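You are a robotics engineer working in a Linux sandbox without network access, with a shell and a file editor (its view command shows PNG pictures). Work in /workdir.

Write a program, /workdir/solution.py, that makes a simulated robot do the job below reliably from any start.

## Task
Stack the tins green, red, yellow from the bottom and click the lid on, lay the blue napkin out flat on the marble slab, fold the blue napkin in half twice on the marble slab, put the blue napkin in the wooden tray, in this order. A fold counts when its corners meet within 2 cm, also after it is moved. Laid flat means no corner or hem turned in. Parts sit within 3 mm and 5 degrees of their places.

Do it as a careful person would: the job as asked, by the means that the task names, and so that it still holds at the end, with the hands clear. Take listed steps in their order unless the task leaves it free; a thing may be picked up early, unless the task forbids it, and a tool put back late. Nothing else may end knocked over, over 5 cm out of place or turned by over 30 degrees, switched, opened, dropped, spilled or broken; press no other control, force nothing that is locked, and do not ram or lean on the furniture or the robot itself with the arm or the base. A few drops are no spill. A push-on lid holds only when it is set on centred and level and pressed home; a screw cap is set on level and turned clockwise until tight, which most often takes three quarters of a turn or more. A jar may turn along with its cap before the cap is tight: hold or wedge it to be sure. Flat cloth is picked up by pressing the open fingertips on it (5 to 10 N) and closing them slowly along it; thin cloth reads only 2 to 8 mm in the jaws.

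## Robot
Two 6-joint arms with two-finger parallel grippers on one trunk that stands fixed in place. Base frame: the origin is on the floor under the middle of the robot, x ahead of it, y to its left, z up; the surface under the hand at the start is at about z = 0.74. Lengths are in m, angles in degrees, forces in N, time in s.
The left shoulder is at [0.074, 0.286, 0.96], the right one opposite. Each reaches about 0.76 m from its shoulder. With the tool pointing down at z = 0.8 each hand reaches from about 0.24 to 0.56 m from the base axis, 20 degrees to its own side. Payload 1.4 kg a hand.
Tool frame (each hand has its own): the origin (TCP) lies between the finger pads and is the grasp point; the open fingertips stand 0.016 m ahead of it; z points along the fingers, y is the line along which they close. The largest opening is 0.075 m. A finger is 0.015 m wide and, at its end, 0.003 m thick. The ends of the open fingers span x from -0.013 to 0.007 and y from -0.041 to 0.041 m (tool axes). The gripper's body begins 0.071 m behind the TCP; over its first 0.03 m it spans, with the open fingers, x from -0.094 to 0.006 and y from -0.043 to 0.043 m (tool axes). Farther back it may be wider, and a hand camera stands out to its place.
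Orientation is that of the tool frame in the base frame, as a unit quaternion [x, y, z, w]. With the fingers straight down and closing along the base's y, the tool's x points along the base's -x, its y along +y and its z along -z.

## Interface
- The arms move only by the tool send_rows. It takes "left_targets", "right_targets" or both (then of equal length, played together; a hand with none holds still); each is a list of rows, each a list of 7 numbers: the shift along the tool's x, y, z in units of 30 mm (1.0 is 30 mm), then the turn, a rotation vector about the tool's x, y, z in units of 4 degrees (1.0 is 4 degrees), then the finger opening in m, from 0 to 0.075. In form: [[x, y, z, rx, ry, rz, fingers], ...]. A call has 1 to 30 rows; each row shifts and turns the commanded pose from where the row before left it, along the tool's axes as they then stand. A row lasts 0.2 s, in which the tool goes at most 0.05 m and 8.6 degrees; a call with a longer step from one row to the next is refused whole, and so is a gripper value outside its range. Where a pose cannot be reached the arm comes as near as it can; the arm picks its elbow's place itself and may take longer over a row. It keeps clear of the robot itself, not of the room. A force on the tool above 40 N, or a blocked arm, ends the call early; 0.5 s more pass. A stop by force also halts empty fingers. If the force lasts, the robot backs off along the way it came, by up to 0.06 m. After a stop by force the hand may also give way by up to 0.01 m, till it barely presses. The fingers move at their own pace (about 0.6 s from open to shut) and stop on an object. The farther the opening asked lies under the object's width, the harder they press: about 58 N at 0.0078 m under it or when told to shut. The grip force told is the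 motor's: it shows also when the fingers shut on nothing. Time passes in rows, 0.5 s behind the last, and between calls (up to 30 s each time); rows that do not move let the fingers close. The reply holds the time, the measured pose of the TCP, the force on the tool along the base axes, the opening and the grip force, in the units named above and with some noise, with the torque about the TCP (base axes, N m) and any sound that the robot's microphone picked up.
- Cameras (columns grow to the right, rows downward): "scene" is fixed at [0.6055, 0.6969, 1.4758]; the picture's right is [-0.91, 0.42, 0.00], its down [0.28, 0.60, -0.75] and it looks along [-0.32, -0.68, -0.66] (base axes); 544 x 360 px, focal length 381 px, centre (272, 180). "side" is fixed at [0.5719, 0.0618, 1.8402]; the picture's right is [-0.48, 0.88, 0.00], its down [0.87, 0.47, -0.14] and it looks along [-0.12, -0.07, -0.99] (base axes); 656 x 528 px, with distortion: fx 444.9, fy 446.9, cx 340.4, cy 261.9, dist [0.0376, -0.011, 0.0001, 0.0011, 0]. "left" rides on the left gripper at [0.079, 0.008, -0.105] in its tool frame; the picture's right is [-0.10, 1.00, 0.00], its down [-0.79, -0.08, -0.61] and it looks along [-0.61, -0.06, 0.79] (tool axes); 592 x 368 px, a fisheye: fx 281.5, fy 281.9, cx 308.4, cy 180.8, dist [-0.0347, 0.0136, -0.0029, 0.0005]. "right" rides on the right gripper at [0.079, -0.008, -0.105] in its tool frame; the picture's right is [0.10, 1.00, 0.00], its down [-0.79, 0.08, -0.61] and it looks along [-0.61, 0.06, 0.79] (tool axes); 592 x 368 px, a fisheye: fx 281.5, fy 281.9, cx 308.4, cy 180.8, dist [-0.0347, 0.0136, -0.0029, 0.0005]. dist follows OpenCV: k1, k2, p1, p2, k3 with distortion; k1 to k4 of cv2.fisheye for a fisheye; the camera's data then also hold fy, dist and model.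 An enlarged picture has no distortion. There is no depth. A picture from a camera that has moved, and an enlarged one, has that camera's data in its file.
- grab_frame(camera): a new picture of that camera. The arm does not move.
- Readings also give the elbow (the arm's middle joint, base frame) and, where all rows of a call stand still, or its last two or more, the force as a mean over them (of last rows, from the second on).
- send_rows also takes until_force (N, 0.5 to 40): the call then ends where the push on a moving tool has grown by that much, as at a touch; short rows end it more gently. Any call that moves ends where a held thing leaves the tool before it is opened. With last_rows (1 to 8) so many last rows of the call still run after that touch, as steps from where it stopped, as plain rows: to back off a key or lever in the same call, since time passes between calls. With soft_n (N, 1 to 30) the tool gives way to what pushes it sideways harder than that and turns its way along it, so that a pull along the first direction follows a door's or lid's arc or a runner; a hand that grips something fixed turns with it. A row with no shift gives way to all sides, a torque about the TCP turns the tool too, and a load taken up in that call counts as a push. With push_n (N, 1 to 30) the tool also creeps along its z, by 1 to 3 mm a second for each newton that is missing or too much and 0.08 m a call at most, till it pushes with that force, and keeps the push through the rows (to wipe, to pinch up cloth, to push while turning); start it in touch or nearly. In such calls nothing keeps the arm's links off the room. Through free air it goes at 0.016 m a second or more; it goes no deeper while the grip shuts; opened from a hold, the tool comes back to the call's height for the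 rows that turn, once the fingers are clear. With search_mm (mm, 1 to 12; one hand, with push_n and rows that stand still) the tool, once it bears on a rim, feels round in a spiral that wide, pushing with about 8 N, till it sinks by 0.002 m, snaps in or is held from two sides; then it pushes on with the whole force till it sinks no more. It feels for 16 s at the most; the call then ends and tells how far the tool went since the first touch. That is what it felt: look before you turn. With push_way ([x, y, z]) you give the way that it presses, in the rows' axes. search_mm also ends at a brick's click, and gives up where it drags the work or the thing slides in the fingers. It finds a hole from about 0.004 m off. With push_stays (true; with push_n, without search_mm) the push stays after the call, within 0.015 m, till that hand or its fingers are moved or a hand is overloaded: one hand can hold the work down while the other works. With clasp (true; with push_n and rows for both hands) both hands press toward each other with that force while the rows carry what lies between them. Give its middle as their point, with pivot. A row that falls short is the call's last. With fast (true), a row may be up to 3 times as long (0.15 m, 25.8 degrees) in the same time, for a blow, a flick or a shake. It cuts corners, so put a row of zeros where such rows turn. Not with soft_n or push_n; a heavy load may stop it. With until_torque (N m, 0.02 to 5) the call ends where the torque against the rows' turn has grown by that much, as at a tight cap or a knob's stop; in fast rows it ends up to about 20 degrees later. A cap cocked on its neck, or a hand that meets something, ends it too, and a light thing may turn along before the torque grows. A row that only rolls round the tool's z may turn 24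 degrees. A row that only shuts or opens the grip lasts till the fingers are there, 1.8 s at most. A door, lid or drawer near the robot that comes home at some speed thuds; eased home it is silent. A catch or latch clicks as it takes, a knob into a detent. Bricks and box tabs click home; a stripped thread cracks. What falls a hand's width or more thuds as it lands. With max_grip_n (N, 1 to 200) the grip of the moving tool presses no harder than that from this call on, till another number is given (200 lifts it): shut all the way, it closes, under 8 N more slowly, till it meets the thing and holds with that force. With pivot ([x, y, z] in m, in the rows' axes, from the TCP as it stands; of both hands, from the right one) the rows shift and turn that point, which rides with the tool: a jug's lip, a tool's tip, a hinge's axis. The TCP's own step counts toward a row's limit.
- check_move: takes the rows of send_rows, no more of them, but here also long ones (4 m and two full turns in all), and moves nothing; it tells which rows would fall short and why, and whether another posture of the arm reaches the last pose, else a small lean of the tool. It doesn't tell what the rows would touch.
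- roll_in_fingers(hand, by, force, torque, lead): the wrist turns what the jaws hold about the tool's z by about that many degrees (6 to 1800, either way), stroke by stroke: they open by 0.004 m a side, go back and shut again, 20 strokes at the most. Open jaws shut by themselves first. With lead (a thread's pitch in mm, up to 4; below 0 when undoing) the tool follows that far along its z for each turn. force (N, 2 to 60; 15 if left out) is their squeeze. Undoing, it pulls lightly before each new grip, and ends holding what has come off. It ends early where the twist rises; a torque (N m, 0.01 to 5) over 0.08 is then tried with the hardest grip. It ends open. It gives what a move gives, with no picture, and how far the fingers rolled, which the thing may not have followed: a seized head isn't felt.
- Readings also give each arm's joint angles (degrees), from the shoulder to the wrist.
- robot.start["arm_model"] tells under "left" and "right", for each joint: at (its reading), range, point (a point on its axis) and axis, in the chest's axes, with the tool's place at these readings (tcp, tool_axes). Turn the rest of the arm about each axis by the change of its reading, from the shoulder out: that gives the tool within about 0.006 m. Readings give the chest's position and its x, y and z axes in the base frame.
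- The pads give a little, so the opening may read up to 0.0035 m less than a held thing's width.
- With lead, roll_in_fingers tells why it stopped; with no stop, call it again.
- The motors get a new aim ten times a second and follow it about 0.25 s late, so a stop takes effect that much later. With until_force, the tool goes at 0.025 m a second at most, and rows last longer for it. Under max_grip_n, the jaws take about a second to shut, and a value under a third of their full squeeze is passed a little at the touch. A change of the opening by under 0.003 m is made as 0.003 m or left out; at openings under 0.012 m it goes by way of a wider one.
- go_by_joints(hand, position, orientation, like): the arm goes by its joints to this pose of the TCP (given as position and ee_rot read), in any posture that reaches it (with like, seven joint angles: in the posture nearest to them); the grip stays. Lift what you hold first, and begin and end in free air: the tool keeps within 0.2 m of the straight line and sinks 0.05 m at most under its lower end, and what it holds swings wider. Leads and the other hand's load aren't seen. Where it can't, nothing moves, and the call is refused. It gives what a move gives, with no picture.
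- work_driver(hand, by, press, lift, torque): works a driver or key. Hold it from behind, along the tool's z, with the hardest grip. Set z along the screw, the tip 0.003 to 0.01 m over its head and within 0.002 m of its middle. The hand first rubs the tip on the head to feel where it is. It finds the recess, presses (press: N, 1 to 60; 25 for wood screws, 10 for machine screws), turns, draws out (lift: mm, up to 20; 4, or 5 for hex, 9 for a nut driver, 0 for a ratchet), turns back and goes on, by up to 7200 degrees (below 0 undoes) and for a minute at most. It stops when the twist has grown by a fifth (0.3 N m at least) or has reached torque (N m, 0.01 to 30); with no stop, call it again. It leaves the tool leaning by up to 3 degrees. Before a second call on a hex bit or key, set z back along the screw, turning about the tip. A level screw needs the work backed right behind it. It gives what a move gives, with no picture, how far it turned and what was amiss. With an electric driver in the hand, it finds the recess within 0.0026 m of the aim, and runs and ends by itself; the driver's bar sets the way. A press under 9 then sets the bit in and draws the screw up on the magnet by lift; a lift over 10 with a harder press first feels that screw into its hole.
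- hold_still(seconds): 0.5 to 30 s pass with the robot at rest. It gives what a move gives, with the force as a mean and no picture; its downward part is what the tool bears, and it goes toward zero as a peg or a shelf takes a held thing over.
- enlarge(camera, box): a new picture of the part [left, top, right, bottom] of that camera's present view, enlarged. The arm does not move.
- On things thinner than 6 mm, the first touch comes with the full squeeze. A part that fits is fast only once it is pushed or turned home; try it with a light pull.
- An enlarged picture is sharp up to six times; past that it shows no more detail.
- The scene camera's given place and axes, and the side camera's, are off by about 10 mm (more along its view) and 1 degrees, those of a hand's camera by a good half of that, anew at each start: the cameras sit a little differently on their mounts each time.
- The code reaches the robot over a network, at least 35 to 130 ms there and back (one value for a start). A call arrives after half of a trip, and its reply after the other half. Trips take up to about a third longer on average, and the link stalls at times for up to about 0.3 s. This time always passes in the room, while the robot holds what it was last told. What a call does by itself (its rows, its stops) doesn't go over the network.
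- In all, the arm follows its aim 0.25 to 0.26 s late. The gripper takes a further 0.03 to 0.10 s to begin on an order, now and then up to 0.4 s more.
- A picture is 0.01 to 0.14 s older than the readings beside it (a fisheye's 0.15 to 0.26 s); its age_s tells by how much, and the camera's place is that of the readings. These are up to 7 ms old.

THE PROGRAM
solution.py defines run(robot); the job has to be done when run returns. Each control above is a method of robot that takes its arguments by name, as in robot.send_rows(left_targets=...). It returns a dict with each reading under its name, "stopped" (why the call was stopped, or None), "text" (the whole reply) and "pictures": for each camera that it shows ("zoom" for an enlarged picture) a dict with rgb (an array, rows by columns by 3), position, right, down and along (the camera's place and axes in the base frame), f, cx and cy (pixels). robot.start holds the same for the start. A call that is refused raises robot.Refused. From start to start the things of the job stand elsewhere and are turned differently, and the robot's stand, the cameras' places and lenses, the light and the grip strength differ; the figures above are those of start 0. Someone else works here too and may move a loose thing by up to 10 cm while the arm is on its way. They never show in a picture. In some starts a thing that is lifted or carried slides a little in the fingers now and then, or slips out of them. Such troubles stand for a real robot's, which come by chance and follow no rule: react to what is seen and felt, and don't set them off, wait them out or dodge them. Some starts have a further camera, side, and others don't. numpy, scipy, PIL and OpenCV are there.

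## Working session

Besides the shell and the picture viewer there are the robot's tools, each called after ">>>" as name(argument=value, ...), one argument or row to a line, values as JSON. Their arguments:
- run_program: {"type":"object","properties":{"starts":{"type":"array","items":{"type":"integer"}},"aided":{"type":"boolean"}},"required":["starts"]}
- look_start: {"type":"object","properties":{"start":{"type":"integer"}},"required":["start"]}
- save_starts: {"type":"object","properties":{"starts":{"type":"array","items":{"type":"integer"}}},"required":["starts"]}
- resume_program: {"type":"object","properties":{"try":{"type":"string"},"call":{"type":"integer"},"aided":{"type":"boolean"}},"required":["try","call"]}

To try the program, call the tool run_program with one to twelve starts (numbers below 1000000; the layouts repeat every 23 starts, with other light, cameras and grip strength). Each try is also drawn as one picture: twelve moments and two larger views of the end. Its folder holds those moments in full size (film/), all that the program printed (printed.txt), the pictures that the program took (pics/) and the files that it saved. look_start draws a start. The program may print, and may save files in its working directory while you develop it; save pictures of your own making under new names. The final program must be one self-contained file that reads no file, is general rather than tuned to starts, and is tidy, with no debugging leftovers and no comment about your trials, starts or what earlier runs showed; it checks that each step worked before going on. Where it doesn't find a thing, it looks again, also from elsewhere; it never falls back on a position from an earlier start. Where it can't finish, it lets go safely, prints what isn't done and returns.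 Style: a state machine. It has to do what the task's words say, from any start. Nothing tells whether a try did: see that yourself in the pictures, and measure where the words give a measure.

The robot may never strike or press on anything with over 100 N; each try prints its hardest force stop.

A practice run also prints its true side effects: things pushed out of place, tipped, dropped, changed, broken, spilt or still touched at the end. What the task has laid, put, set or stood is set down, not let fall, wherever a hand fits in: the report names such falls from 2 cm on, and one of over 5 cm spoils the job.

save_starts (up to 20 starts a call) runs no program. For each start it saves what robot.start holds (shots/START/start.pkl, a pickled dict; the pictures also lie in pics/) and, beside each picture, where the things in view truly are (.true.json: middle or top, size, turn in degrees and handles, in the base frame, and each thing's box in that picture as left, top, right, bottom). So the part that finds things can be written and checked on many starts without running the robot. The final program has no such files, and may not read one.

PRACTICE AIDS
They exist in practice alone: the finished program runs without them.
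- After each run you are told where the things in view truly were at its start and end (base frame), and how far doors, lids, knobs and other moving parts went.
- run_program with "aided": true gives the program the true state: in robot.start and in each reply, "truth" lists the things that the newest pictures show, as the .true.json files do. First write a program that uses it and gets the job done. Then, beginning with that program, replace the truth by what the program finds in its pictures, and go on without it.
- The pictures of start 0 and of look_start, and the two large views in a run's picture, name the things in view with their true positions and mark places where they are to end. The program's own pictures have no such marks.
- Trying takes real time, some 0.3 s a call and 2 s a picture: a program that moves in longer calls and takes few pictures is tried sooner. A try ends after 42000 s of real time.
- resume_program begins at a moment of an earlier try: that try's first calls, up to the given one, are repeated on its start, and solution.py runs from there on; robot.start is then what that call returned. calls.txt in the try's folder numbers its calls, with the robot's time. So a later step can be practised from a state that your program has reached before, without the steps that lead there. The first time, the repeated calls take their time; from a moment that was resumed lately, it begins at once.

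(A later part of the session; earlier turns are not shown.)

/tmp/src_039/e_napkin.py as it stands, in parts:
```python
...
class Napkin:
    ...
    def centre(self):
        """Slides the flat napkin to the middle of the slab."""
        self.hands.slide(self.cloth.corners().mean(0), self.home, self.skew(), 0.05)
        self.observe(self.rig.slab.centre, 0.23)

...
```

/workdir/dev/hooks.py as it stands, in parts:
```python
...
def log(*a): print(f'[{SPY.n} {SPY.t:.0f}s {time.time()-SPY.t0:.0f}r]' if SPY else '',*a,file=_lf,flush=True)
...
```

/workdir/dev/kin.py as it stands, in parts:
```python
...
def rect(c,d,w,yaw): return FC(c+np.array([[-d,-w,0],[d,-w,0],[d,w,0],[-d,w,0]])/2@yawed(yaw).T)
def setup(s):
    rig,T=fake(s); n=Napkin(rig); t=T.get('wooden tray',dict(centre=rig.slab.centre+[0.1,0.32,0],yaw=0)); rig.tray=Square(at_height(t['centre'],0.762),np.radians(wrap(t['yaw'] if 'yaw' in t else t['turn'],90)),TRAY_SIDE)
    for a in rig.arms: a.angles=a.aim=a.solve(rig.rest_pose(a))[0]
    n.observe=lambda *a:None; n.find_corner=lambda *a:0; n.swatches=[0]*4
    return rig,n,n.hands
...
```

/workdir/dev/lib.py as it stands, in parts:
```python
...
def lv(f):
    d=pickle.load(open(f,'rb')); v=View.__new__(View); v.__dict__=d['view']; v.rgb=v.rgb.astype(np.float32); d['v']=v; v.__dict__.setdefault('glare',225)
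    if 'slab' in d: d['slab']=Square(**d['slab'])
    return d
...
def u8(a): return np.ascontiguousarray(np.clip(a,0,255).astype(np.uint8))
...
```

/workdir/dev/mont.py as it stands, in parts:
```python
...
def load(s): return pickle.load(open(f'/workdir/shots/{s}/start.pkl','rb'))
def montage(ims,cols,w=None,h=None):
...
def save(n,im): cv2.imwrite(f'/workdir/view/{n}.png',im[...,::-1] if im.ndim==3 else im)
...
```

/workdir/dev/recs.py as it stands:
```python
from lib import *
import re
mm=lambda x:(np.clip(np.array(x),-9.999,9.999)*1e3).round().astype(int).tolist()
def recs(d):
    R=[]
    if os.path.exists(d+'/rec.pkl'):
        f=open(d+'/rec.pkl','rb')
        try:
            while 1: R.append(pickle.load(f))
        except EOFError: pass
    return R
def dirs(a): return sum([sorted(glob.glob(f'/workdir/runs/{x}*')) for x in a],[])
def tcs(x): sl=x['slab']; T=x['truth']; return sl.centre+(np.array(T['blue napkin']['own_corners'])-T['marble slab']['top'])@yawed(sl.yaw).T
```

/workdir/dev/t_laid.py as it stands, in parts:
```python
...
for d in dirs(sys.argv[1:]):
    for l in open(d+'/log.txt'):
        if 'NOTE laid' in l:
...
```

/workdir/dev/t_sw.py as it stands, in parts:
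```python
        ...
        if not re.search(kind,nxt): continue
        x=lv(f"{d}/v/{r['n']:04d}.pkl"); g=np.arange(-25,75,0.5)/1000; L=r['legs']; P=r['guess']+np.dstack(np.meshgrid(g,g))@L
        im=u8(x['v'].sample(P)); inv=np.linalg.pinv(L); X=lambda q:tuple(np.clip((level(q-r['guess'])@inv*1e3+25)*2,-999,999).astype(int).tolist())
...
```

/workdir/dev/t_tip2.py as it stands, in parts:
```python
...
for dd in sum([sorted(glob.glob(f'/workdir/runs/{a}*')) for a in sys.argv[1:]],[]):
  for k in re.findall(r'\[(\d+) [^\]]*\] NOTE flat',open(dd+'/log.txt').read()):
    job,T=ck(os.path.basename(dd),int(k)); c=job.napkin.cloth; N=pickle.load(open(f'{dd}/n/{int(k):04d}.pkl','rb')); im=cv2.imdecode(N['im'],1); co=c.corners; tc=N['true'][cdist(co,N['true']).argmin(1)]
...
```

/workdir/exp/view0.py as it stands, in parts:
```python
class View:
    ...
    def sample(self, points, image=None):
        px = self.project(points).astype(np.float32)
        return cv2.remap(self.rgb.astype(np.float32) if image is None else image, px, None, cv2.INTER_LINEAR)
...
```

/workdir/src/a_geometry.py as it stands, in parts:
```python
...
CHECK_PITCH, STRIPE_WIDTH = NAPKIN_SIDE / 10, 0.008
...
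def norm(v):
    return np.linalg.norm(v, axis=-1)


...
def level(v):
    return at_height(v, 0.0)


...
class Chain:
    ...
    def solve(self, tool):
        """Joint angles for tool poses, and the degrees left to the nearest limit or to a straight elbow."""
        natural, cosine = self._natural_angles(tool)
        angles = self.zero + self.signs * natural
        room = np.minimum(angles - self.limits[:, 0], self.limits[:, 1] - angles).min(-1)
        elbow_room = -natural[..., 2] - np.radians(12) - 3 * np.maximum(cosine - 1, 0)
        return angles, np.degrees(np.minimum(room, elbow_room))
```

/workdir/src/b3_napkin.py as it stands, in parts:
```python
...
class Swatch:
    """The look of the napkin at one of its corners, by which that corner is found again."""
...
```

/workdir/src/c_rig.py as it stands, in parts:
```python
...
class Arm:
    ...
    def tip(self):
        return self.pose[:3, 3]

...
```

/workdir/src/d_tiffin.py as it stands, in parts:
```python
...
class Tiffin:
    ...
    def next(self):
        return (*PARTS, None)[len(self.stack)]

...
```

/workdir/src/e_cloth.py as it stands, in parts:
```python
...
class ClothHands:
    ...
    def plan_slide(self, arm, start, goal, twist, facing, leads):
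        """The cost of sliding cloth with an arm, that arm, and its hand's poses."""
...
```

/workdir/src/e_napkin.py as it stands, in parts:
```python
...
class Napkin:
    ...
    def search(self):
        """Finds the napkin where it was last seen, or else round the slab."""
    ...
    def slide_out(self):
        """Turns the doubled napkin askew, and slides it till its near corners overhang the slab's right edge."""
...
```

```bash
cd /workdir/dev; cat > t_ridge.py <<'EOF'
from recs import *
bad=[];good=[]
for d in dirs(sys.argv[1:]):
    last={}; on=False
    for l in open(d+'/log.txt'):
        if not l.startswith('['): continue
        n=int(l[1:].split()[0])
        if 'NOTE flat' in l: on=True; cnt={'left':0,'right':0}
        if on and ' stripe ' in l: last[l.split()[-2]]=n; cnt[l.split()[-2]]+=1
        if on and ' shut ' in l:
            on=False; o=eval(l.split('shut')[1])
            for h,w in zip(('left','right'),o):
                x=lv(f'{d}/v/{last[h]:04d}.pkl'); im=cv2.resize(u8(x['v'].rgb),(320,240)); tip=x['hand'][:3,3]
                cv2.putText(im,f"{d.split('start')[1]}@{n} {h} {w} z{(tip[2]-x['slab'].centre[2])*1e3:.1f} x{cnt[h]-1}",(1,14),0,0.5,(255,255,0),1); (bad if w<0.8 else good).append(im)
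                print(d.split('start')[1],n,h[0],w,round((tip[2]-x['slab'].centre[2])*1e3,1),np.degrees(x['hand'][2,:2]).round(1),end=' | ')
            print()
save('v',montage(bad+good[1::5][:20-len(bad)],5))
EOF
python t_ridge.py 224
```

```text
101 733 l 1.4 4.1 [10.6  0.6] | 101 733 r 1.6 3.8 [-6.1  0.1] | 
101 1235 l 0.0 3.8 [10.8  0.3] | 101 1235 r 1.7 4.0 [-6.1 -0.1] | 
101 1308 l 1.7 3.9 [11.2  0.2] | 101 1308 r 1.7 3.7 [-6.   0.2] | 
102 415 l 1.7 3.6 [11.5  0.2] | 102 415 r 1.2 4.4 [-28.1   0.2] | 
102 858 l 1.7 4.1 [11.9  0.4] | 102 858 r 1.7 4.6 [-23.1   0.2] | 
102 1233 l 1.7 5.0 [11.7  0. ] | 102 1233 r 1.7 4.7 [-28.3   0.1] | 
103 534 l 1.6 1.7 [-0.2  0. ] | 103 534 r 1.6 1.5 [-11.9  -0.1] | 
103 823 l 1.2 1.2 [-0.4 -0.1] | 103 823 r 2.0 1.4 [-11.5  -0. ] | 
105 409 l 1.7 4.3 [ 5.6 -0. ] | 105 409 r 0.0 1.7 [-0.1 -0.1] | 
105 449 l 1.7 3.7 [5.4 0.6] | 105 449 r 0.0 1.7 [-0.3 -0.2] | 
105 492 l 1.7 3.9 [ 5.6 -0.2] | 105 492 r 1.7 1.3 [-0.2  0.2] | 
105 954 l 1.7 4.7 [5.8 0. ] | 105 954 r 1.7 1.4 [-0.2  0.2] | 
105 1185 l 0.0 3.3 [ 5.6 -0.2] | 105 1185 r 0.0 0.8 [-0.4 -0.4] | 
105 1216 l 1.7 3.9 [ 5.7 -0. ] | 105 1216 r 2.0 0.5 [-0.2  0.2] | 
105 1449 l 1.4 5.8 [5.9 0.3] | 105 1449 r 1.4 0.7 [ 0.1 -0.2] | 
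108 784 l 1.6 3.2 [17.3 -0.1] | 108 784 r 1.6 2.0 [-6.2 -0. ] | 
108 1397 l 1.6 3.7 [16.6  0.3] | 108 1397 r 1.6 2.4 [-6.3 -0.3] | 
109 556 l 1.8 2.3 [-6.2 -0.3] | 109 556 r 1.8 1.0 [-0.3  0. ] | 
109 864 l 1.4 2.9 [-11.9  -0.2] | 109 864 r 1.4 0.4 [-0.2 -0.1] | 
109 1100 l 1.4 4.2 [-33.1  -0.3] | 109 1100 r 1.4 0.8 [-0.6 -0. ] | 
109 1434 l 0.7 5.0 [-33.3  -0.2] | 109 1434 r 0.0 1.5 [-0.4  0.1] | 
109 1469 l 1.8 2.5 [11.5 -0.2] | 109 1469 r 1.1 0.5 [-0.2  0. ] | 
110 544 l 1.3 5.3 [-0.1 -0.2] | 110 544 r 1.6 2.5 [-5.9  0.3] | 
110 1031 l 0.0 4.9 [-0.2  0.2] | 110 1031 r 0.0 2.4 [-0.4 -0.1] | 
110 1079 l 1.3 4.5 [-0.1 -0.3] | 110 1079 r 0.0 1.9 [-0.4  0.1] | 
110 1173 l 1.9 5.3 [-0.2  0.2] | 110 1173 r 0.0 2.4 [-0.9  0.2] | 
110 1252 l 1.6 4.5 [-0.2  0. ] | 110 1252 r 1.6 2.6 [-6.5 -0.1] | 
92 1189 l 1.1 2.2 [11.4  0.1] | 92 1189 r 0.0 -1.8 [-0.7 -0.2] | 
92 1268 l 1.5 2.4 [11.4  0.4] | 92 1268 r 2.0 4.4 [-0.4 -0.7] | 
93 890 l 1.8 4.1 [16.9  0.1] | 93 890 r 1.8 3.2 [-12.   -0.4] | 
96 598 l 0.5 4.7 [11.3  0.2] | 96 598 r 1.4 2.0 [-6.4 -0.2] | 
96 677 l 1.4 4.3 [11.4  0.3] | 96 677 r 1.7 2.0 [-5.9  0.2] | 
96 1019 l 1.4 4.7 [11.5  0.3] | 96 1019 r 1.9 2.9 [-11.7  -0.3] | 
97 502 l 1.6 3.1 [11.5 -0.1] | 97 502 r 1.6 0.5 [-6.   0.4] | 
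97 1366 l 1.6 2.9 [11.6 -0.1] | 97 1366 r 2.0 0.7 [-5.9  0.3] | 
99 613 l 1.5 0.6 [22.5 -0.5] | 99 613 r 1.7 3.0 [-33.1   0.3] | 
99 889 l 1.7 1.1 [22.  -0.3] | 99 889 r 1.6 3.9 [-33.5  -0.1] | 
```

View /workdir/view/v.png

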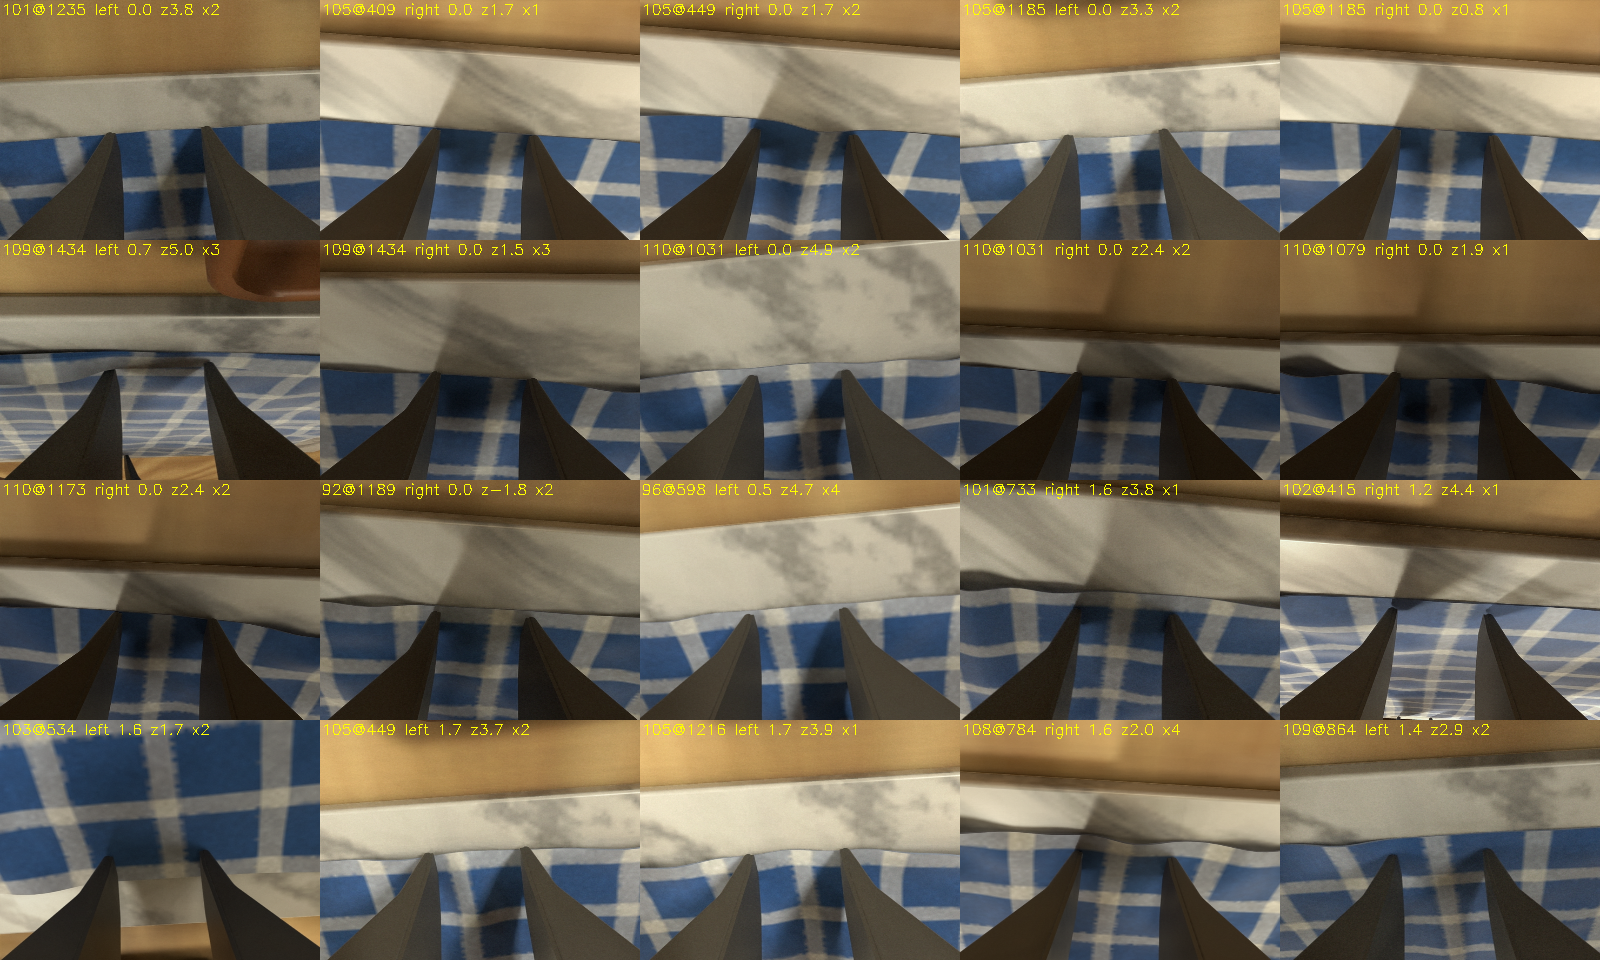

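```bash
cd /workdir; python - <<'EOF'
import glob,re
for d in sorted(glob.glob('runs/224*')):
    o=''
    for l in open(d+'/log.txt'):
        if 'NOTE result' in l: o+=' ||'
        m=re.search(r'overhang est (\S+) (\S+)',l)
        if m: o+=f' ({m[1]},{m[2]})'
    print(d[14:],int(d[14:])%23,o)
EOF
cd dev; cat kin.py; cat > t_so.py <<'EOF'
from kin import *
for s in map(int,sys.argv[1:]):
    rig,n,h=setup(s); n.cloth=rect(n.lane,0.155,0.31,0); n.look_closer=lambda *a:0
    def sl(start,goal,twist,facing,leads,force=6):
        cost,arm,poses=min((h.plan_slide(a,start,goal,twist,facing,leads) for a in rig.arms),key=lambda p:p[0]); print(s,arm.name,round(cost,2),round(twist,2),poses[0,:3,2].round(2),np.degrees(arm.solve(poses[[0,-1]])[0]).round().tolist(),((poses[0,:3,3]-start)*1e3).round())
        n.cloth=rect(goal,0.31,0.155,np.radians(36))
    h.slide=sl; n.observe=lambda *a:0; n.slide_out(); n.slide_out()
EOF
python t_so.py 5 9 0 2>&1 | tail
```

```text
101 9  || (-18,0.57) (19,0.52) || (15,0.93) (-15,0.57) (19,0.52)
102 10  || (-24,0.57) (16,0.53) || || (-23,0.54) (16,0.55)
103 11  || (-23,0.56) (18,0.52) || (-25,0.53) (17,0.52)
105 13  || (-11,0.59) (17,0.53) || || ||
108 16  || (-20,0.57) (18,0.52) || (-26,0.58) (22,0.55)
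109 17  || || || (9,0.75) (19,0.57) || (10,0.8) (-8,0.64) (18,0.55)
110 18  || (22,0.93) (-9,0.64) (22,0.56) || (20,0.97) (-10,0.57) (18,0.55)
92 0  || (-22,0.55) (22,0.61)
93 1  || (18,0.92) (-11,0.64) (19,0.5)
96 4  || (-22,0.58) (20,0.53) ||
97 5  || (10,0.82) (8,0.81) (-68,-0.89) (-99,2.08) (-66,-0.67) (-23,0.43) (21,0.54) (16,0.48) (20,0.49) (24,0.51) (19,0.49) || (2,0.76) (17,0.52) (24,0.55) (23,0.55) (23,0.53) (22,0.54)
99 7  || (1,0.73) (24,0.55) (19,0.53) ||
from lib import *
mm=lambda x:(np.array(x)*1e3).round().astype(int).tolist()
desc=lambda p:f"{np.degrees(bearing(-(turn_onto(p[:3, 2], -UP) @ p[:3, 0]))):.0f}/{p[:2,2].round(1)}"
import lib
for k in 'log close_up checkpoint fixed relc'.split(): setattr(lib,k,lambda *a,**k:None)
lib.PP=dict(slant=0.85,a=0.021,b=0.021,d=0.03,bite=0.0115,x=0.46,z=0.013); lib.mm=mm; lib.truec=lambda r:np.zeros((4,3)); lib.JOB=[None]
def _send(rig,tracks,jaws=None):
    for a,t in tracks.items():
        a.aim=a.angles=np.array(t[-1]); a.jaw=np.ravel((jaws or {}).get(a,a.jaw))[-1]; a.opening=max(a.jaw,0.002)
Rig.send=_send
class FC:
    def __init__(s,c): s.corners=s.box=c; s.centre=c.mean(0); s.share=norm(c[1]-c[0])*norm(c[2]-c[1])/0.31**2
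def rect(c,d,w,yaw): return FC(c+np.array([[-d,-w,0],[d,-w,0],[d,w,0],[-d,w,0]])/2@yawed(yaw).T)
def setup(s):
    rig,T=fake(s); n=Napkin(rig); t=T.get('wooden tray',dict(centre=rig.slab.centre+[0.1,0.32,0],yaw=0)); rig.tray=Square(at_height(t['centre'],0.762),np.radians(wrap(t['yaw'] if 'yaw' in t else t['turn'],90)),TRAY_SIDE)
    for a in rig.arms: a.angles=a.aim=a.solve(rig.rest_pose(a))[0]
    n.observe=lambda *a:None; n.find_corner=lambda *a:0; n.swatches=[0]*4
    return rig,n,n.hands
Rig.relax=lambda *a:None
5 left 0.0 -1.05 [ 0.  0. -1.] [[19.0, 41.0, 98.0, 41.0, 90.0, 14.0], [23.0, 52.0, 77.0, 50.0, 90.0, -41.0]] [10. -1.  6.]
5 left 0.0 -0.1 [ 0.  0. -1.] [[25.0, 48.0, 85.0, 47.0, 90.0, -65.0], [30.0, 51.0, 80.0, 49.0, 90.0, -66.0]] [  0. -10.   6.]
9 right 0.0 -1.05 [ 0.  0. -1.] [[31.0, 47.0, 86.0, 46.0, 90.0, 35.0], [22.0, 51.0, 79.0, 50.0, 90.0, 86.0]] [10. -1.  6.]
9 right 0.0 -0.1 [ 0.  0. -1.] [[33.0, 55.0, 71.0, 53.0, 90.0, -57.0], [28.0, 51.0, 79.0, 49.0, 90.0, -56.0]] [  0. -10.   6.]
0 right 0.0 -1.05 [ 0.  0. -1.] [[30.0, 48.0, 84.0, 47.0, 90.0, 35.0], [22.0, 51.0, 79.0, 50.0, 90.0, 87.0]] [10. -1.  6.]
0 right 0.0 -0.1 [ 0.  0. -1.] [[33.0, 55.0, 71.0, 53.0, 90.0, -57.0], [28.0, 51.0, 79.0, 50.0, 90.0, -56.0]] [  0. -10.   6.]
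```

```bash
cd /workdir/dev; ls ../runs | grep -E "^2(1|2)" | cut -c1-3 | uniq -c | tr '\n' ' '; cat > t_syn.py <<'EOF'
from recs import *
def templ(pale,L):
    d=(np.arange(L)+0.5)/1000
    a,b=[((d%CHECK_PITCH<STRIPE_WIDTH) if p else (d%CHECK_PITCH>CHECK_PITCH-STRIPE_WIDTH))*1.0 for p in pale]
    return cv2.GaussianBlur((0.3-0.3*(a[None]+b[:,None])+0.15*a[None]*b[:,None]).astype(np.float32),(0,0),1.5)
out=[]
for d in dirs(sys.argv[2:]):
    R=recs(d)
    for i,r in enumerate(R):
        if r['tag']!='find': continue
        nxt=next((q['tag'] for q in R[i:] if q['tag']!='find'),'')
        if not re.search(sys.argv[1],nxt) or not os.path.exists(f"{d}/v/{r['n']:04d}.pkl"): continue
        x=lv(f"{d}/v/{r['n']:04d}.pkl"); t=r['tints']; pale=[t[:,1:7].mean()<t[:,24:30].mean(),t[1:7].mean()<t[24:30].mean()]
        im=Swatch.sample([x['v']],r['guess'],r['legs'],-4,80); inv=np.linalg.pinv(r['legs'])
        T=np.array(sorted(r['true'],key=lambda p:norm(p-r['guess']))[:2 if 'once' in nxt else 4]); TT=level(T-r['guess'])@inv
        s=f"{d.split('start')[1]}@{r['n']} t{mm(cdist(T,T).max()):2d} {str(mm(TT)).replace(' ','')} old {mm(level(r['found'][0]-r['guess'])@inv)} {r['found'][1]:.2f}"
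        for L in 48,:
            _,fit,_,c=cv2.minMaxLoc(cv2.matchTemplate(im[:L+30,:L+30],templ(pale,L),cv2.TM_CCOEFF_NORMED)); w=im[c[1]:c[1]+33,c[0]:c[0]+33]; tp=templ(pale,33)
            cc=lambda a,b:np.corrcoef(a.ravel(),b.ravel())[0,1]
            s+=f" | {''.join('bp'[int(p)] for p in pale)} {[c[0]-4,c[1]-4]} {fit:.2f} c{cc(w,tp):.2f} u{cc(w.mean(0),tp.mean(0)):.2f} v{cc(w.mean(1),tp.mean(1)):.2f}"
        out.append((cdist(T,T).max(),s))
for _,s in sorted(out): print(s)
EOF
python t_syn.py once 224
```

```text
      1 210       1 211       1 212       1 213       1 214       1 215       1 216       1 217       1 218       1 219       1 220      12 221       1 222       1 223      12 224 105@1244 t 1 [[-2,-3],[-3,-3]] old [1, 1] 0.96 | bp [1, 0] 0.98 c0.97 u0.97 v0.98
105@514 t 1 [[0,1],[1,2]] old [0, 1] 0.95 | pb [-2, 1] 0.98 c0.98 u0.99 v0.98
101@1334 t 2 [[1,-1],[3,0]] old [1, 0] 0.89 | bb [2, 2] 0.96 c0.96 u0.97 v0.95
105@980 t 4 [[3,0],[6,2]] old [0, 0] 0.77 | bb [1, 2] 0.95 c0.91 u0.93 v0.95
96@1051 t 4 [[1,0],[0,2]] old [-4, 0] 0.72 | bp [26, -1] 0.98 c0.98 u0.96 v1.00
108@811 t 4 [[1,3],[5,2]] old [-1, 4] 0.98 | bb [2, 4] 0.99 c0.98 u0.98 v1.00
105@986 t 4 [[0,-4],[0,-1]] old [-6, 0] 0.74 | pp [23, 0] 0.98 c0.98 u0.98 v1.00
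97@530 t 5 [[0,1],[-2,-3]] old [2, 1] 0.96 | pp [0, 0] 0.98 c0.97 u0.98 v0.97
108@1424 t 6 [[4,0],[0,5]] old [0, 3] 0.97 | bb [1, 4] 0.95 c0.94 u0.94 v0.98
101@759 t 6 [[4,-1],[0,4]] old [3, 0] 0.95 | bb [4, 1] 0.99 c0.99 u0.99 v0.98
102@435 t 6 [[0,1],[2,6]] old [4, 2] 0.93 | pb [1, 4] 0.95 c0.95 u0.97 v0.98
110@1278 t 6 [[2,1],[0,6]] old [-1, 4] 0.90 | bb [1, 5] 0.96 c0.95 u0.96 v0.99
109@891 t 6 [[4,0],[2,6]] old [3, 5] 0.85 | bb [2, 6] 0.94 c0.96 u0.98 v1.00
99@637 t 6 [[5,2],[3,2]] old [1, 2] 0.98 | bp [1, 0] 0.98 c0.97 u0.95 v1.00
101@753 t 6 [[4,0],[2,1]] old [1, 0] 0.99 | bp [1, -1] 0.99 c0.99 u0.99 v0.99
109@587 t 6 [[1,1],[6,5]] old [3, 4] 0.65 | bb [2, 5] 0.93 c0.92 u0.95 v0.99
103@843 t 6 [[3,8],[7,11]] old [1, 8] 0.92 | bb [2, 8] 0.92 c0.90 u0.90 v0.99
96@699 t 7 [[4,1],[0,6]] old [1, -3] 0.87 | pb [0, 1] 0.96 c0.96 u0.99 v0.95
110@566 t 7 [[1,-1],[2,-8]] old [1, 2] 0.97 | bp [1, -1] 0.99 c0.98 u0.98 v1.00
102@439 t 7 [[-1,-1],[4,-6]] old [1, 0] 0.97 | pp [-1, 0] 0.97 c0.98 u0.99 v0.99
105@1238 t 7 [[2,-1],[9,-2]] old [1, -2] 0.73 | bb [1, 26] 0.78 c0.78 u0.96 v0.62
103@562 t 7 [[2,-1],[6,0]] old [1, 1] 0.99 | pp [-1, 0] 0.98 c0.98 u0.99 v0.98
105@520 t 7 [[0,-2],[2,5]] old [1, 0] 0.99 | pp [-1, -1] 0.98 c0.98 u1.00 v0.99
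110@1284 t 7 [[5,-2],[12,-3]] old [7, 0] 0.91 | bp [9, -3] 0.91 c0.92 u0.98 v0.94
101@1328 t 7 [[2,-4],[3,-2]] old [1, 4] 0.96 | bb [1, 6] 0.97 c0.97 u0.98 v0.96
97@1386 t 7 [[3,1],[1,-5]] old [2, 4] 0.89 | bb [2, 4] 0.83 c0.80 u0.98 v0.70
102@878 t 8 [[1,0],[2,-7]] old [3, 2] 0.96 | pp [0, -1] 0.97 c0.97 u0.97 v1.00
96@1045 t 8 [[1,2],[6,-2]] old [0, 5] 0.83 | bb [1, 2] 0.94 c0.92 u0.90 v0.98
105@1471 t 8 [[-3,-2],[-3,-8]] old [2, 0] 0.95 | bp [6, -2] 0.95 c0.92 u0.91 v0.98
99@633 t 8 [[1,2],[8,0]] old [-2, 1] 0.87 | bb [0, 1] 0.93 c0.93 u0.88 v0.99
97@526 t 8 [[0,0],[5,6]] old [5, 3] 0.92 | pb [4, 5] 0.98 c0.96 u0.98 v0.97
97@1390 t 9 [[5,1],[2,3]] old [2, 1] 0.92 | bb [0, 3] 0.89 c0.87 u0.82 v0.97
93@915 t10 [[3,-3],[11,2]] old [0, -1] 0.97 | bb [1, 0] 0.95 c0.93 u0.96 v0.92
92@1293 t10 [[2,-2],[11,-1]] old [3, 2] 0.91 | bp [6, -1] 0.95 c0.96 u0.94 v0.99
108@805 t11 [[0,0],[2,-3]] old [0, -1] 0.93 | bp [1, -3] 0.91 c0.88 u0.77 v0.99
102@1257 t12 [[7,-1],[0,9]] old [7, 1] 0.96 | pp [4, -1] 0.98 c0.98 u1.00 v0.98
109@1127 t13 [[7,0],[17,9]] old [-3, 3] 0.76 | bb [2, 4] 0.88 c0.88 u0.98 v0.98
93@921 t15 [[3,-7],[5,1]] old [-3, 2] 0.76 | bp [-1, 0] 0.88 c0.79 u0.57 v0.99
109@581 t16 [[-2,3],[14,-1]] old [14, 1] 0.94 | bp [14, -1] 0.97 c0.99 u1.00 v0.99
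102@1261 t17 [[1,1],[1,9]] old [-4, 6] 0.85 | pb [-3, 7] 0.93 c0.93 u0.96 v0.97
108@1418 t17 [[4,-4],[3,-1]] old [-3, 1] 0.83 | bp [1, -2] 0.94 c0.92 u0.89 v0.98
110@572 t18 [[0,5],[11,0]] old [6, 0] 0.97 | pb [21, 1] 0.98 c0.98 u0.99 v0.97
103@558 t20 [[2,0],[6,13]] old [1, 1] 0.91 | pb [0, 4] 0.92 c0.88 u0.95 v0.98
99@909 t20 [[3,1],[5,20]] old [8, 18] 0.71 | bb [6, 18] 0.76 c0.72 u0.96 v0.67
109@1121 t20 [[1,-2],[20,-4]] old [4, 1] 0.90 | bp [0, -1] 0.94 c0.90 u0.82 v0.99
92@1299 t21 [[-1,0],[9,19]] old [0, 7] 0.85 | pb [-1, 2] 0.89 c0.83 u0.94 v0.94
103@847 t21 [[0,8],[20,1]] old [15, 1] 0.96 | bp [16, 0] 0.97 c0.97 u0.97 v0.99
109@885 t25 [[-2,5],[21,-2]] old [20, 2] 0.89 | bp [20, 0] 0.96 c0.97 u0.99 v0.99
99@913 t28 [[0,6],[24,1]] old [15, -1] 0.73 | bb [17, 0] 0.81 c0.75 u0.95 v0.77
105@1477 t28 [[1,0],[29,4]] old [20, 8] 0.79 | pb [20, 6] 0.76 c0.83 u0.94 v0.96
109@1494 t30 [[0,2],[29,3]] old [-6, 0] 0.77 | pb [20, 0] 0.84 c0.86 u0.95 v0.89
109@1500 t32 [[2,-2],[21,10]] old [0, -1] 0.96 | pb [-1, 2] 0.93 c0.90 u0.99 v0.83
102@882 t32 [[0,2],[31,-3]] old [-4, 20] 0.62 | pb [15, 23] 0.80 c0.76 u0.77 v0.93
96@705 t55 [[0,-3],[54,-9]] old [1, 1] 0.99 | pp [-1, -1] 0.97 c0.98 u0.99 v0.98
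```

```bash
cd /workdir; grep -h "NOTE result" runs/224*/log.txt | sed -E 's/^\[([0-9]+) [^]]*\] NOTE result/\1/; s/top.*sides//' | tr -d ' ' | paste - - ; cd dev; python t_syn.py 'twice|put' 224 222 223
```

```text
759left[-3,5,1]right[2,1,6][153,317,148,317]	1334left[2,1,1]right[-1,2,7][146,312,153,306]
439left[5,-5,0]right[-2,5,3][155,310,154,311]	882left[-31,7,6]right[2,7,2][154,299,153,313]
1261left[0,-8,15]right[-7,-10,-2][156,320,149,313]	562left[4,1,6]right[-4,13,14][143,313,151,314]
847left[-20,7,2]right[4,-3,4][155,322,152,320]	520left[2,7,0]right[1,-1,0][151,314,153,315]
986left[0,-3,3]right[3,-2,0][152,315,149,313]	1244left[1,0,0]right[7,1,-1][155,308,151,313]
1477left[-28,-3,3]right[1,6,5][149,308,159,315]	811left[4,-1,0]right[-2,-2,11][140,312,154,311]
1424left[4,-4,0]right[1,3,17][153,310,155,310]	587left[-5,-4,0]right[-16,-3,1][152,314,156,308]
891left[2,-6,0]right[-23,-6,-8][154,318,154,309]	1127left[10,9,-1]right[19,1,-6][147,308,154,309]
1500left[19,12,23]right[-29,-2,7][154,296,149,306]	572left[-11,5,14]right[1,7,0][143,312,144,313]
1284left[-7,1,2]right[2,5,3][157,310,147,312]	1299left[-10,-18,-2]right[9,-1,-5][152,306,143,311]
921left[-2,-8,12]right[8,-5,4][158,304,151,310]	705left[54,-7,-9]right[-4,-5,-2][144,307,161,314]
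1051left[1,-2,3]right[5,4,4][155,312,143,313]	530left[2,4,1]right[-5,6,3][147,313,151,319]
1390left[3,-3,8]right[-2,6,4][150,310,148,316]	637left[2,0,6]right[7,3,2][152,313,148,313]
913left[-24,5,14]right[-2,19,-4][146,321,148,302]	
101@1489 t 7 [[-1,-2],[-3,0],[-3,1],[3,-4]] old [2, 4] 0.89 | pp [-1, 0] 0.96 c0.96 u0.95 v0.99
105@632 t 8 [[3,0],[1,-3],[4,0],[-1,1]] old [2, 4] 0.95 | bb [1, 4] 0.96 c0.95 u0.95 v0.99
101@1444 t14 [[1,7],[0,8],[6,-1],[9,-2]] old [7, 4] 0.90 | pp [4, 0] 0.95 c0.96 u0.97 v0.98
99@766 t14 [[-1,4],[6,4],[12,4],[13,5]] old [4, 0] 0.94 | pb [1, 3] 0.96 c0.92 u0.92 v1.00
93@1032 t14 [[3,2],[2,7],[-1,13],[3,16]] old [6, 12] 0.94 | pb [4, 13] 0.95 c0.96 u0.99 v0.97
110@1450 t15 [[-3,-3],[-5,0],[-5,-2],[8,-4]] old [-1, 1] 0.95 | pb [-2, 1] 0.97 c0.97 u1.00 v0.97
97@1642 t16 [[-1,-1],[-2,-1],[7,1],[11,-1]] old [-1, -1] 0.96 | pp [-2, -3] 0.97 c0.97 u0.99 v0.98
110@1410 t16 [[0,1],[2,3],[-1,2],[15,1]] old [0, 0] 0.94 | pb [-1, 1] 0.97 c0.97 u0.99 v0.96
102@540 t19 [[5,3],[9,3],[0,12],[13,-1]] old [2, 10] 0.95 | bb [1, 9] 0.96 c0.94 u0.98 v0.97
97@1602 t19 [[0,2],[0,1],[11,10],[16,7]] old [0, 0] 0.96 | pp [-1, -1] 0.97 c0.97 u0.99 v0.99
110@706 t19 [[2,-1],[1,2],[3,13],[3,18]] old [1, 0] 0.94 | pp [-1, -1] 0.97 c0.98 u1.00 v1.00
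101@918 t20 [[8,-1],[0,12],[2,11],[-5,15]] old [-2, 18] 0.81 | pb [-3, 15] 0.88 c0.85 u0.96 v0.80
110@746 t20 [[7,-1],[6,11],[-4,17],[5,16]] old [-2, 15] 0.87 | pp [-4, 14] 0.93 c0.95 u1.00 v0.97
101@870 t20 [[4,9],[8,-6],[0,2],[0,12]] old [-1, 8] 0.90 | pb [-3, 6] 0.91 c0.86 u0.98 v0.71
103@658 t21 [[9,5],[12,3],[0,5],[14,11]] old [8, -1] 0.58 | pb [24, -1] 0.97 c0.95 u0.98 v0.97
108@1557 t21 [[8,-2],[-1,14],[14,9],[-2,18]] old [9, 8] 0.83 | pp [6, 8] 0.72 c0.55 u0.47 v0.90
103@948 t22 [[4,5],[-2,8],[18,-2],[18,12]] old [12, 2] 0.87 | pb [8, 3] 0.90 c0.86 u0.95 v0.97
102@581 t25 [[9,4],[12,3],[16,-3],[0,18]] old [1, 18] 0.86 | bb [1, 17] 0.89 c0.91 u0.96 v0.97
53@684 t25 [[1,8],[12,10],[18,0],[22,0]] old [10, 7] 0.85 | pb [9, 5] 0.75 c0.79 u0.79 v0.98
102@1354 t26 [[7,11],[8,14],[16,0],[1,19]] old [8, 14] 0.86 | bp [8, 13] 0.94 c0.95 u0.97 v0.97
108@950 t26 [[13,-2],[7,9],[1,17],[-3,19]] old [6, 14] 0.89 | pb [4, 15] 0.87 c0.81 u0.91 v0.86
102@1397 t26 [[5,13],[17,-2],[11,12],[-1,19]] old [9, 12] 0.85 | bp [9, 11] 0.92 c0.93 u0.99 v0.98
53@679 t28 [[1,4],[6,1],[15,11],[23,10]] old [18, 7] 0.82 | pb [17, 6] 0.66 c0.72 u0.81 v0.98
108@1514 t28 [[4,11],[12,-4],[1,15],[23,1]] old [13, 1] 0.82 | pp [10, 0] 0.75 c0.60 u0.34 v0.97
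108@907 t28 [[5,1],[10,-6],[3,18],[-1,19]] old [5, 6] 0.93 | pb [3, 7] 0.92 c0.90 u0.99 v0.83
92@1437 t28 [[0,4],[2,6],[13,-2],[26,13]] old [3, 7] 0.93 | bp [2, 5] 0.95 c0.96 u0.96 v0.99
103@987 t28 [[1,5],[11,2],[19,-2],[26,14]] old [18, 5] 0.75 | pb [14, 6] 0.80 c0.80 u0.91 v0.96
92@1391 t29 [[0,1],[7,3],[15,-4],[28,11]] old [8, 4] 0.93 | bp [7, 1] 0.98 c0.99 u0.99 v0.99
105@707 t34 [[17,-2],[18,-2],[19,0],[-4,26]] old [-4, 20] 0.69 | bb [26, 18] 0.89 c0.93 u0.98 v0.98
96@802 t59 [[0,11],[24,-1],[16,17],[60,3]] old [14, 3] 0.63 | bb [13, 4] 0.63 c0.44 u0.57 v0.76
109@1627 t165 [[1,-1],[19,9],[1,7],[155,70]] old [1, 0] 0.72 | bb [1, 1] 0.76 c0.63 u0.93 v0.47
```

```bash
cd /workdir; for s in 103 93 97; do grep -h -B4 "SETBACK draw_out Setback('stopped" runs/224_start$s/log.txt | cut -c1-420 | sed 's/(the readings are from after the stop); the commanded pose is now the measured one//g'; echo; done; cd dev; python - <<'EOF'
from recs import *
for d in dirs(['224']):
    last=None
    for f in sorted(glob.glob(d+'/v/*.pkl')):
        x=pickle.load(open(f,'rb')); t=x['truth'].get('wooden tray')
        if t:
            c=np.array(t['centre'])
            if last is not None and norm(c-last)>0.002: print(d[-8:],x['n'],mm(c-last),'tray-slab',mm(c-x['truth']['marble slab']['top']),pn)
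            last=c; pn=x['n']
EOF
```

```text
[1028 1543s 3083r]   drawn [('right', 42.1, [-4, -17, 69], 'yaw 87 z [ 0.03  0.48 -0.87]')]
[1038 1556s 3112r]   shut [2.0]
[1039 1557s 3115r]   REPLY send_rows stopped in row 2 (right hand): the force on the tool passed its limit at 45 N  ['stopped in row 2 (right hand): the force on the tool passed its limit at 45 N '] [-39.0, -9.6, 0.0, 99.4, 69.6, 91.7, -2.0] [53.3, 68.2, 0
[1040 1558s 3118r]   drawn [('right', 16.0, [3, -6, 7], 'yaw -2 z [ 0.48 -0.04 -0.88]')]
[1040 1558s 3118r] SETBACK draw_out Setback('stopped in row 2 (right hand): the force on the tool passed its limit at 45 N ') ['draw_out', 'draw_out', 'take_corner', 'take_top_layer', '_gn', 'gather', 'brush', 'send']

[1055 1509s 2703r]   shut [2.0]
[1057 1513s 2715r]   drawn [('right', 42.0, [-3, -2, 74], 'yaw 103 z [-0.03 -0.01 -1.  ]')]
[1064 1523s 2750r]   REPLY send_rows stopped in row 2 (right hand): the held thing left the tool; the commanded pose is now the measured one ['stopped in row 2 (right hand): the held thing left the tool; the commanded pose is now the measured one'] [-38.7, -11.2, 0.0, 100.1, 68.2, 89.7, -2.9] [29.2, 62.0, 0.0, 58.3, 60.6, 91.0, 20.8]
[1065 1524s 2754r]   drawn [('right', 12.6, [-6, -7, 7], 'yaw 13 z [-0.02 -0.03 -1.  ]')]
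[1065 1524s 2754r] SETBACK draw_out Setback('stopped in row 2 (right hand): the held thing left the tool; the commanded pose is now the measured one') ['draw_out', 'draw_out', 'take_corner', 'take_top_layer', '_gn', 'gather', 'send']

[313 385s 653r]   drawn [('right', 42.1, [-9, -3, 60], 'yaw -10 z [ 0.29 -0.07 -0.95]')]
[323 406s 735r]   shut [2.0]
[324 407s 740r]   REPLY send_rows stopped in row 2 (right hand): the force on the tool passed its limit at 51 N  ['stopped in row 2 (right hand): the force on the tool passed its limit at 51 N '] [-38.1, -14.7, 0.0, 102.3, 67.3, 93.1, -1.2] [28.1, 70.1, 0.
[325 408s 744r]   drawn [('right', 17.5, [3, -5, -4], 'yaw -10 z [ 0.18 -0.05 -0.98]')]
[325 408s 744r] SETBACK draw_out Setback('stopped in row 2 (right hand): the force on the tool passed its limit at 51 N ') ['draw_out', 'draw_out', 'take_corner', 'take_top_layer', '_gn', 'gather', 'brush', 'send']

_start92 1031 [-6, 22, 0] tray-slab [69, 333, 1] 1008
```

```bash
cd /workdir; awk -F'[[ ]' '$2>=985 && $2<=1035' runs/224_start92/log.txt | cut -c1-220; sed -n 1,94p src/c_rig.py
```

```text
[1008 1485s 2654r]   seen scrape 2 share 0.96 hem [0.316] open 0.91
[1008 1485s 2654r]   SHAPE scrape -> smooth sides [303, 290, 285, 315] cg [3, 3, 5, 3] eg 10 true [275, 274, 310, 304] [422, 398] 0.91
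[1008 1485s 2654r] STATE -> smooth
[1035 1532s 2712r]   seen smooth 2 share 0.97 hem [0.316] open 0.92
[1035 1532s 2712r] NOTE smoothed sides [308, 276, 275, 310] [305, 289, 284, 316] diag [401, 423] [416, 427] z [-2, -8, -7, 7] top 21 open 0.92 share 0.966 at [8, 15] -28
[1035 1532s 2712r]   SHAPE smooth -> sweep sides [305, 289, 284, 316] cg [4, 5, 8, 2] eg 8 true [276, 275, 310, 308] [424, 401] 0.92
[1035 1532s 2712r] STATE -> sweep
[1035 1532s 2712r]   flaw [53, 188] [0.9 0.5] 30


# ---------------------------------------------------------------- the arms

# Balls that wrap the hand: x, y, z from the shut fingertips, the share of the opening that adds to y, and the radius.
HAND_BALLS = np.array([[x, side * y, z, side / 2, radius]
                       for x, y, z, radius in [(-0.003, 0.001, -0.012, 0.012), (-0.014, 0.003, -0.042, 0.021),
                                               (-0.015, 0.008, -0.078, 0.025), (-0.07, 0.008, -0.078, 0.025)]
                       for side in (-1, 1)] + [[0.083, 0, -0.128, 0, 0.025], [-0.044, 0, -0.11, 0, 0.05]])
ARM_RADII = np.r_[HAND_BALLS[:, 4], 0.045, 0.045, 0.05, 0.045, 0.045, 0.055, 0.045, 0.045, 0.055]
NO_ARM = np.zeros((len(ARM_RADII), 3))
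OPEN_FINGERTIPS = np.array([[0.0064, -0.039, -0.001], [0.0064, 0.039, -0.001]])
FINGER_SHAPE = np.array([[0.009, -0.002, 0.002], [0.009, 0.006, 0.002], [-0.008, -0.002, 0.002],
                         [-0.06, -0.002, -0.085], [0.004, -0.002, -0.085], [0.004, 0.03, -0.085]])
PALM_SHAPE = np.array(list(itertools.product((-0.094, 0.008), (-0.046, 0.046), (-0.08, -0.117))))


def arms_apart(balls, others):
    squares = np.sum(balls ** 2, -1)[..., None] + np.sum(others ** 2, -1)[..., None, :] - 2 * balls @ np.swapaxes(others, -1, -2)
    return (np.sqrt(np.abs(squares)) - ARM_RADII[:, None] - ARM_RADII).min((-1, -2))


class Arm:
    """One arm: its readings, what it was last told, and how its true pose differs from the read one."""

    # Spreads of the calibrated errors: joint zeros, sag per N m, the camera's mount and the arm's.
    SPREAD = np.r_[np.radians([0.6, 0.6, 0.6, 3, 2.5, 3]), np.radians([0.01, 0.04, 0.04, 0.3, 0.3, 0.3]),
                   [0.008] * 3, np.radians([0.5] * 3), [0.004] * 3, np.radians([0.3, 1.0, 0.1])]
    SAG = np.radians([0, 0.14, 0, 0.35, 0.7, 0])
    PLAY = np.radians(0.12)

    def __init__(self, name, start):
        self.name = name
        chest = pose(np.array(start["chest axes"]).T, start["chest position"])
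        self.chain = Chain(start["arm_model"][name], chest)
        self.lens = View(start["pictures"][name])
        self.mount = inverse(self.chain.tool) @ self.lens.frame
        self.errors = np.zeros(len(self.SPREAD))
        self.play = np.zeros(6)
        self.balance = np.ones(3, np.float32)
        self.read(start)
        self.aim = self.angles
        self.jaw = self.opening

    def read(self, reply):
        axes = Rotation.from_quat(reply[self.name + "_ee_rot"]).as_matrix()
        self.angles = self.chain.solve(pose(axes, reply[self.name + "_position"] + TIP_AHEAD * axes[:, 2]))[0]
        self.opening = float(np.clip(reply[self.name + "_opening"], 0, JAW_OPEN))
        self.posture = {key: [float(value) for value in reply[f"{self.name}_{reading}"]]
                        for key, reading in (("position", "position"), ("orientation", "ee_rot"), ("like", "joint angles"))}
        self.force = np.array(reply.get(self.name + "_mean force", reply[self.name + "_wrist_force"]))

    def _bend(self, angles, errors):
        """True minus read joint angles."""
        hand = self.chain.forward(angles) @ np.array([-0.04, 0, -0.12, 1])
        return errors[:6] + (self.SAG + errors[6:12]) * self.chain.torques(angles, hand[..., :3], -10 * UP)

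    def _stand(self, errors):
        """How the whole arm is displaced; the readings are about right in the home posture."""
        home = self.chain.forward(self.chain.home + self._bend(self.chain.home, errors))
        return shifted(small_pose(errors[18:]), self.chain.tool[:3, 3]) @ pose(np.eye(3), -home[:3, 3])

    def true_pose(self, angles, errors=None, play=None):
        errors = self.errors if errors is None else errors
        bent = angles + self._bend(angles, errors) + (self.play if play is None else play)
        return self._stand(errors) @ self.chain.forward(bent)

    def camera_in_hand(self, errors=None):
        errors = self.errors if errors is None else errors
        return self.mount @ small_pose(errors[12:18])

    def solve(self, target):
        """The joint readings at which the hand truly has a pose, and the degrees of room there."""
        angles, room = self.chain.solve(inverse(self._stand(self.errors)) @ target)
        angles = angles - self._bend(angles, self.errors) - self.play
        return angles, np.minimum(self.chain.solve(self.chain.forward(angles))[1], room + 2)

    @property
    def pose(self):
        return self.true_pose(self.angles)

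    @property
    def tip(self):
        return self.pose[:3, 3]

    def shifted_aims(self, shifts):
        return self.solve(shifted(self.true_pose(self.aim), shifts))[0]

    def pushing(self, targets, force):
        """The aims with which the soft joints exert a force at the fingertips in these poses."""
        angles = self.solve(targets)[0]
        return angles + self.chain.torques(angles, targets[..., :3, 3], force) / JOINT_STIFFNESS

    def rows(self, track, openings):
```

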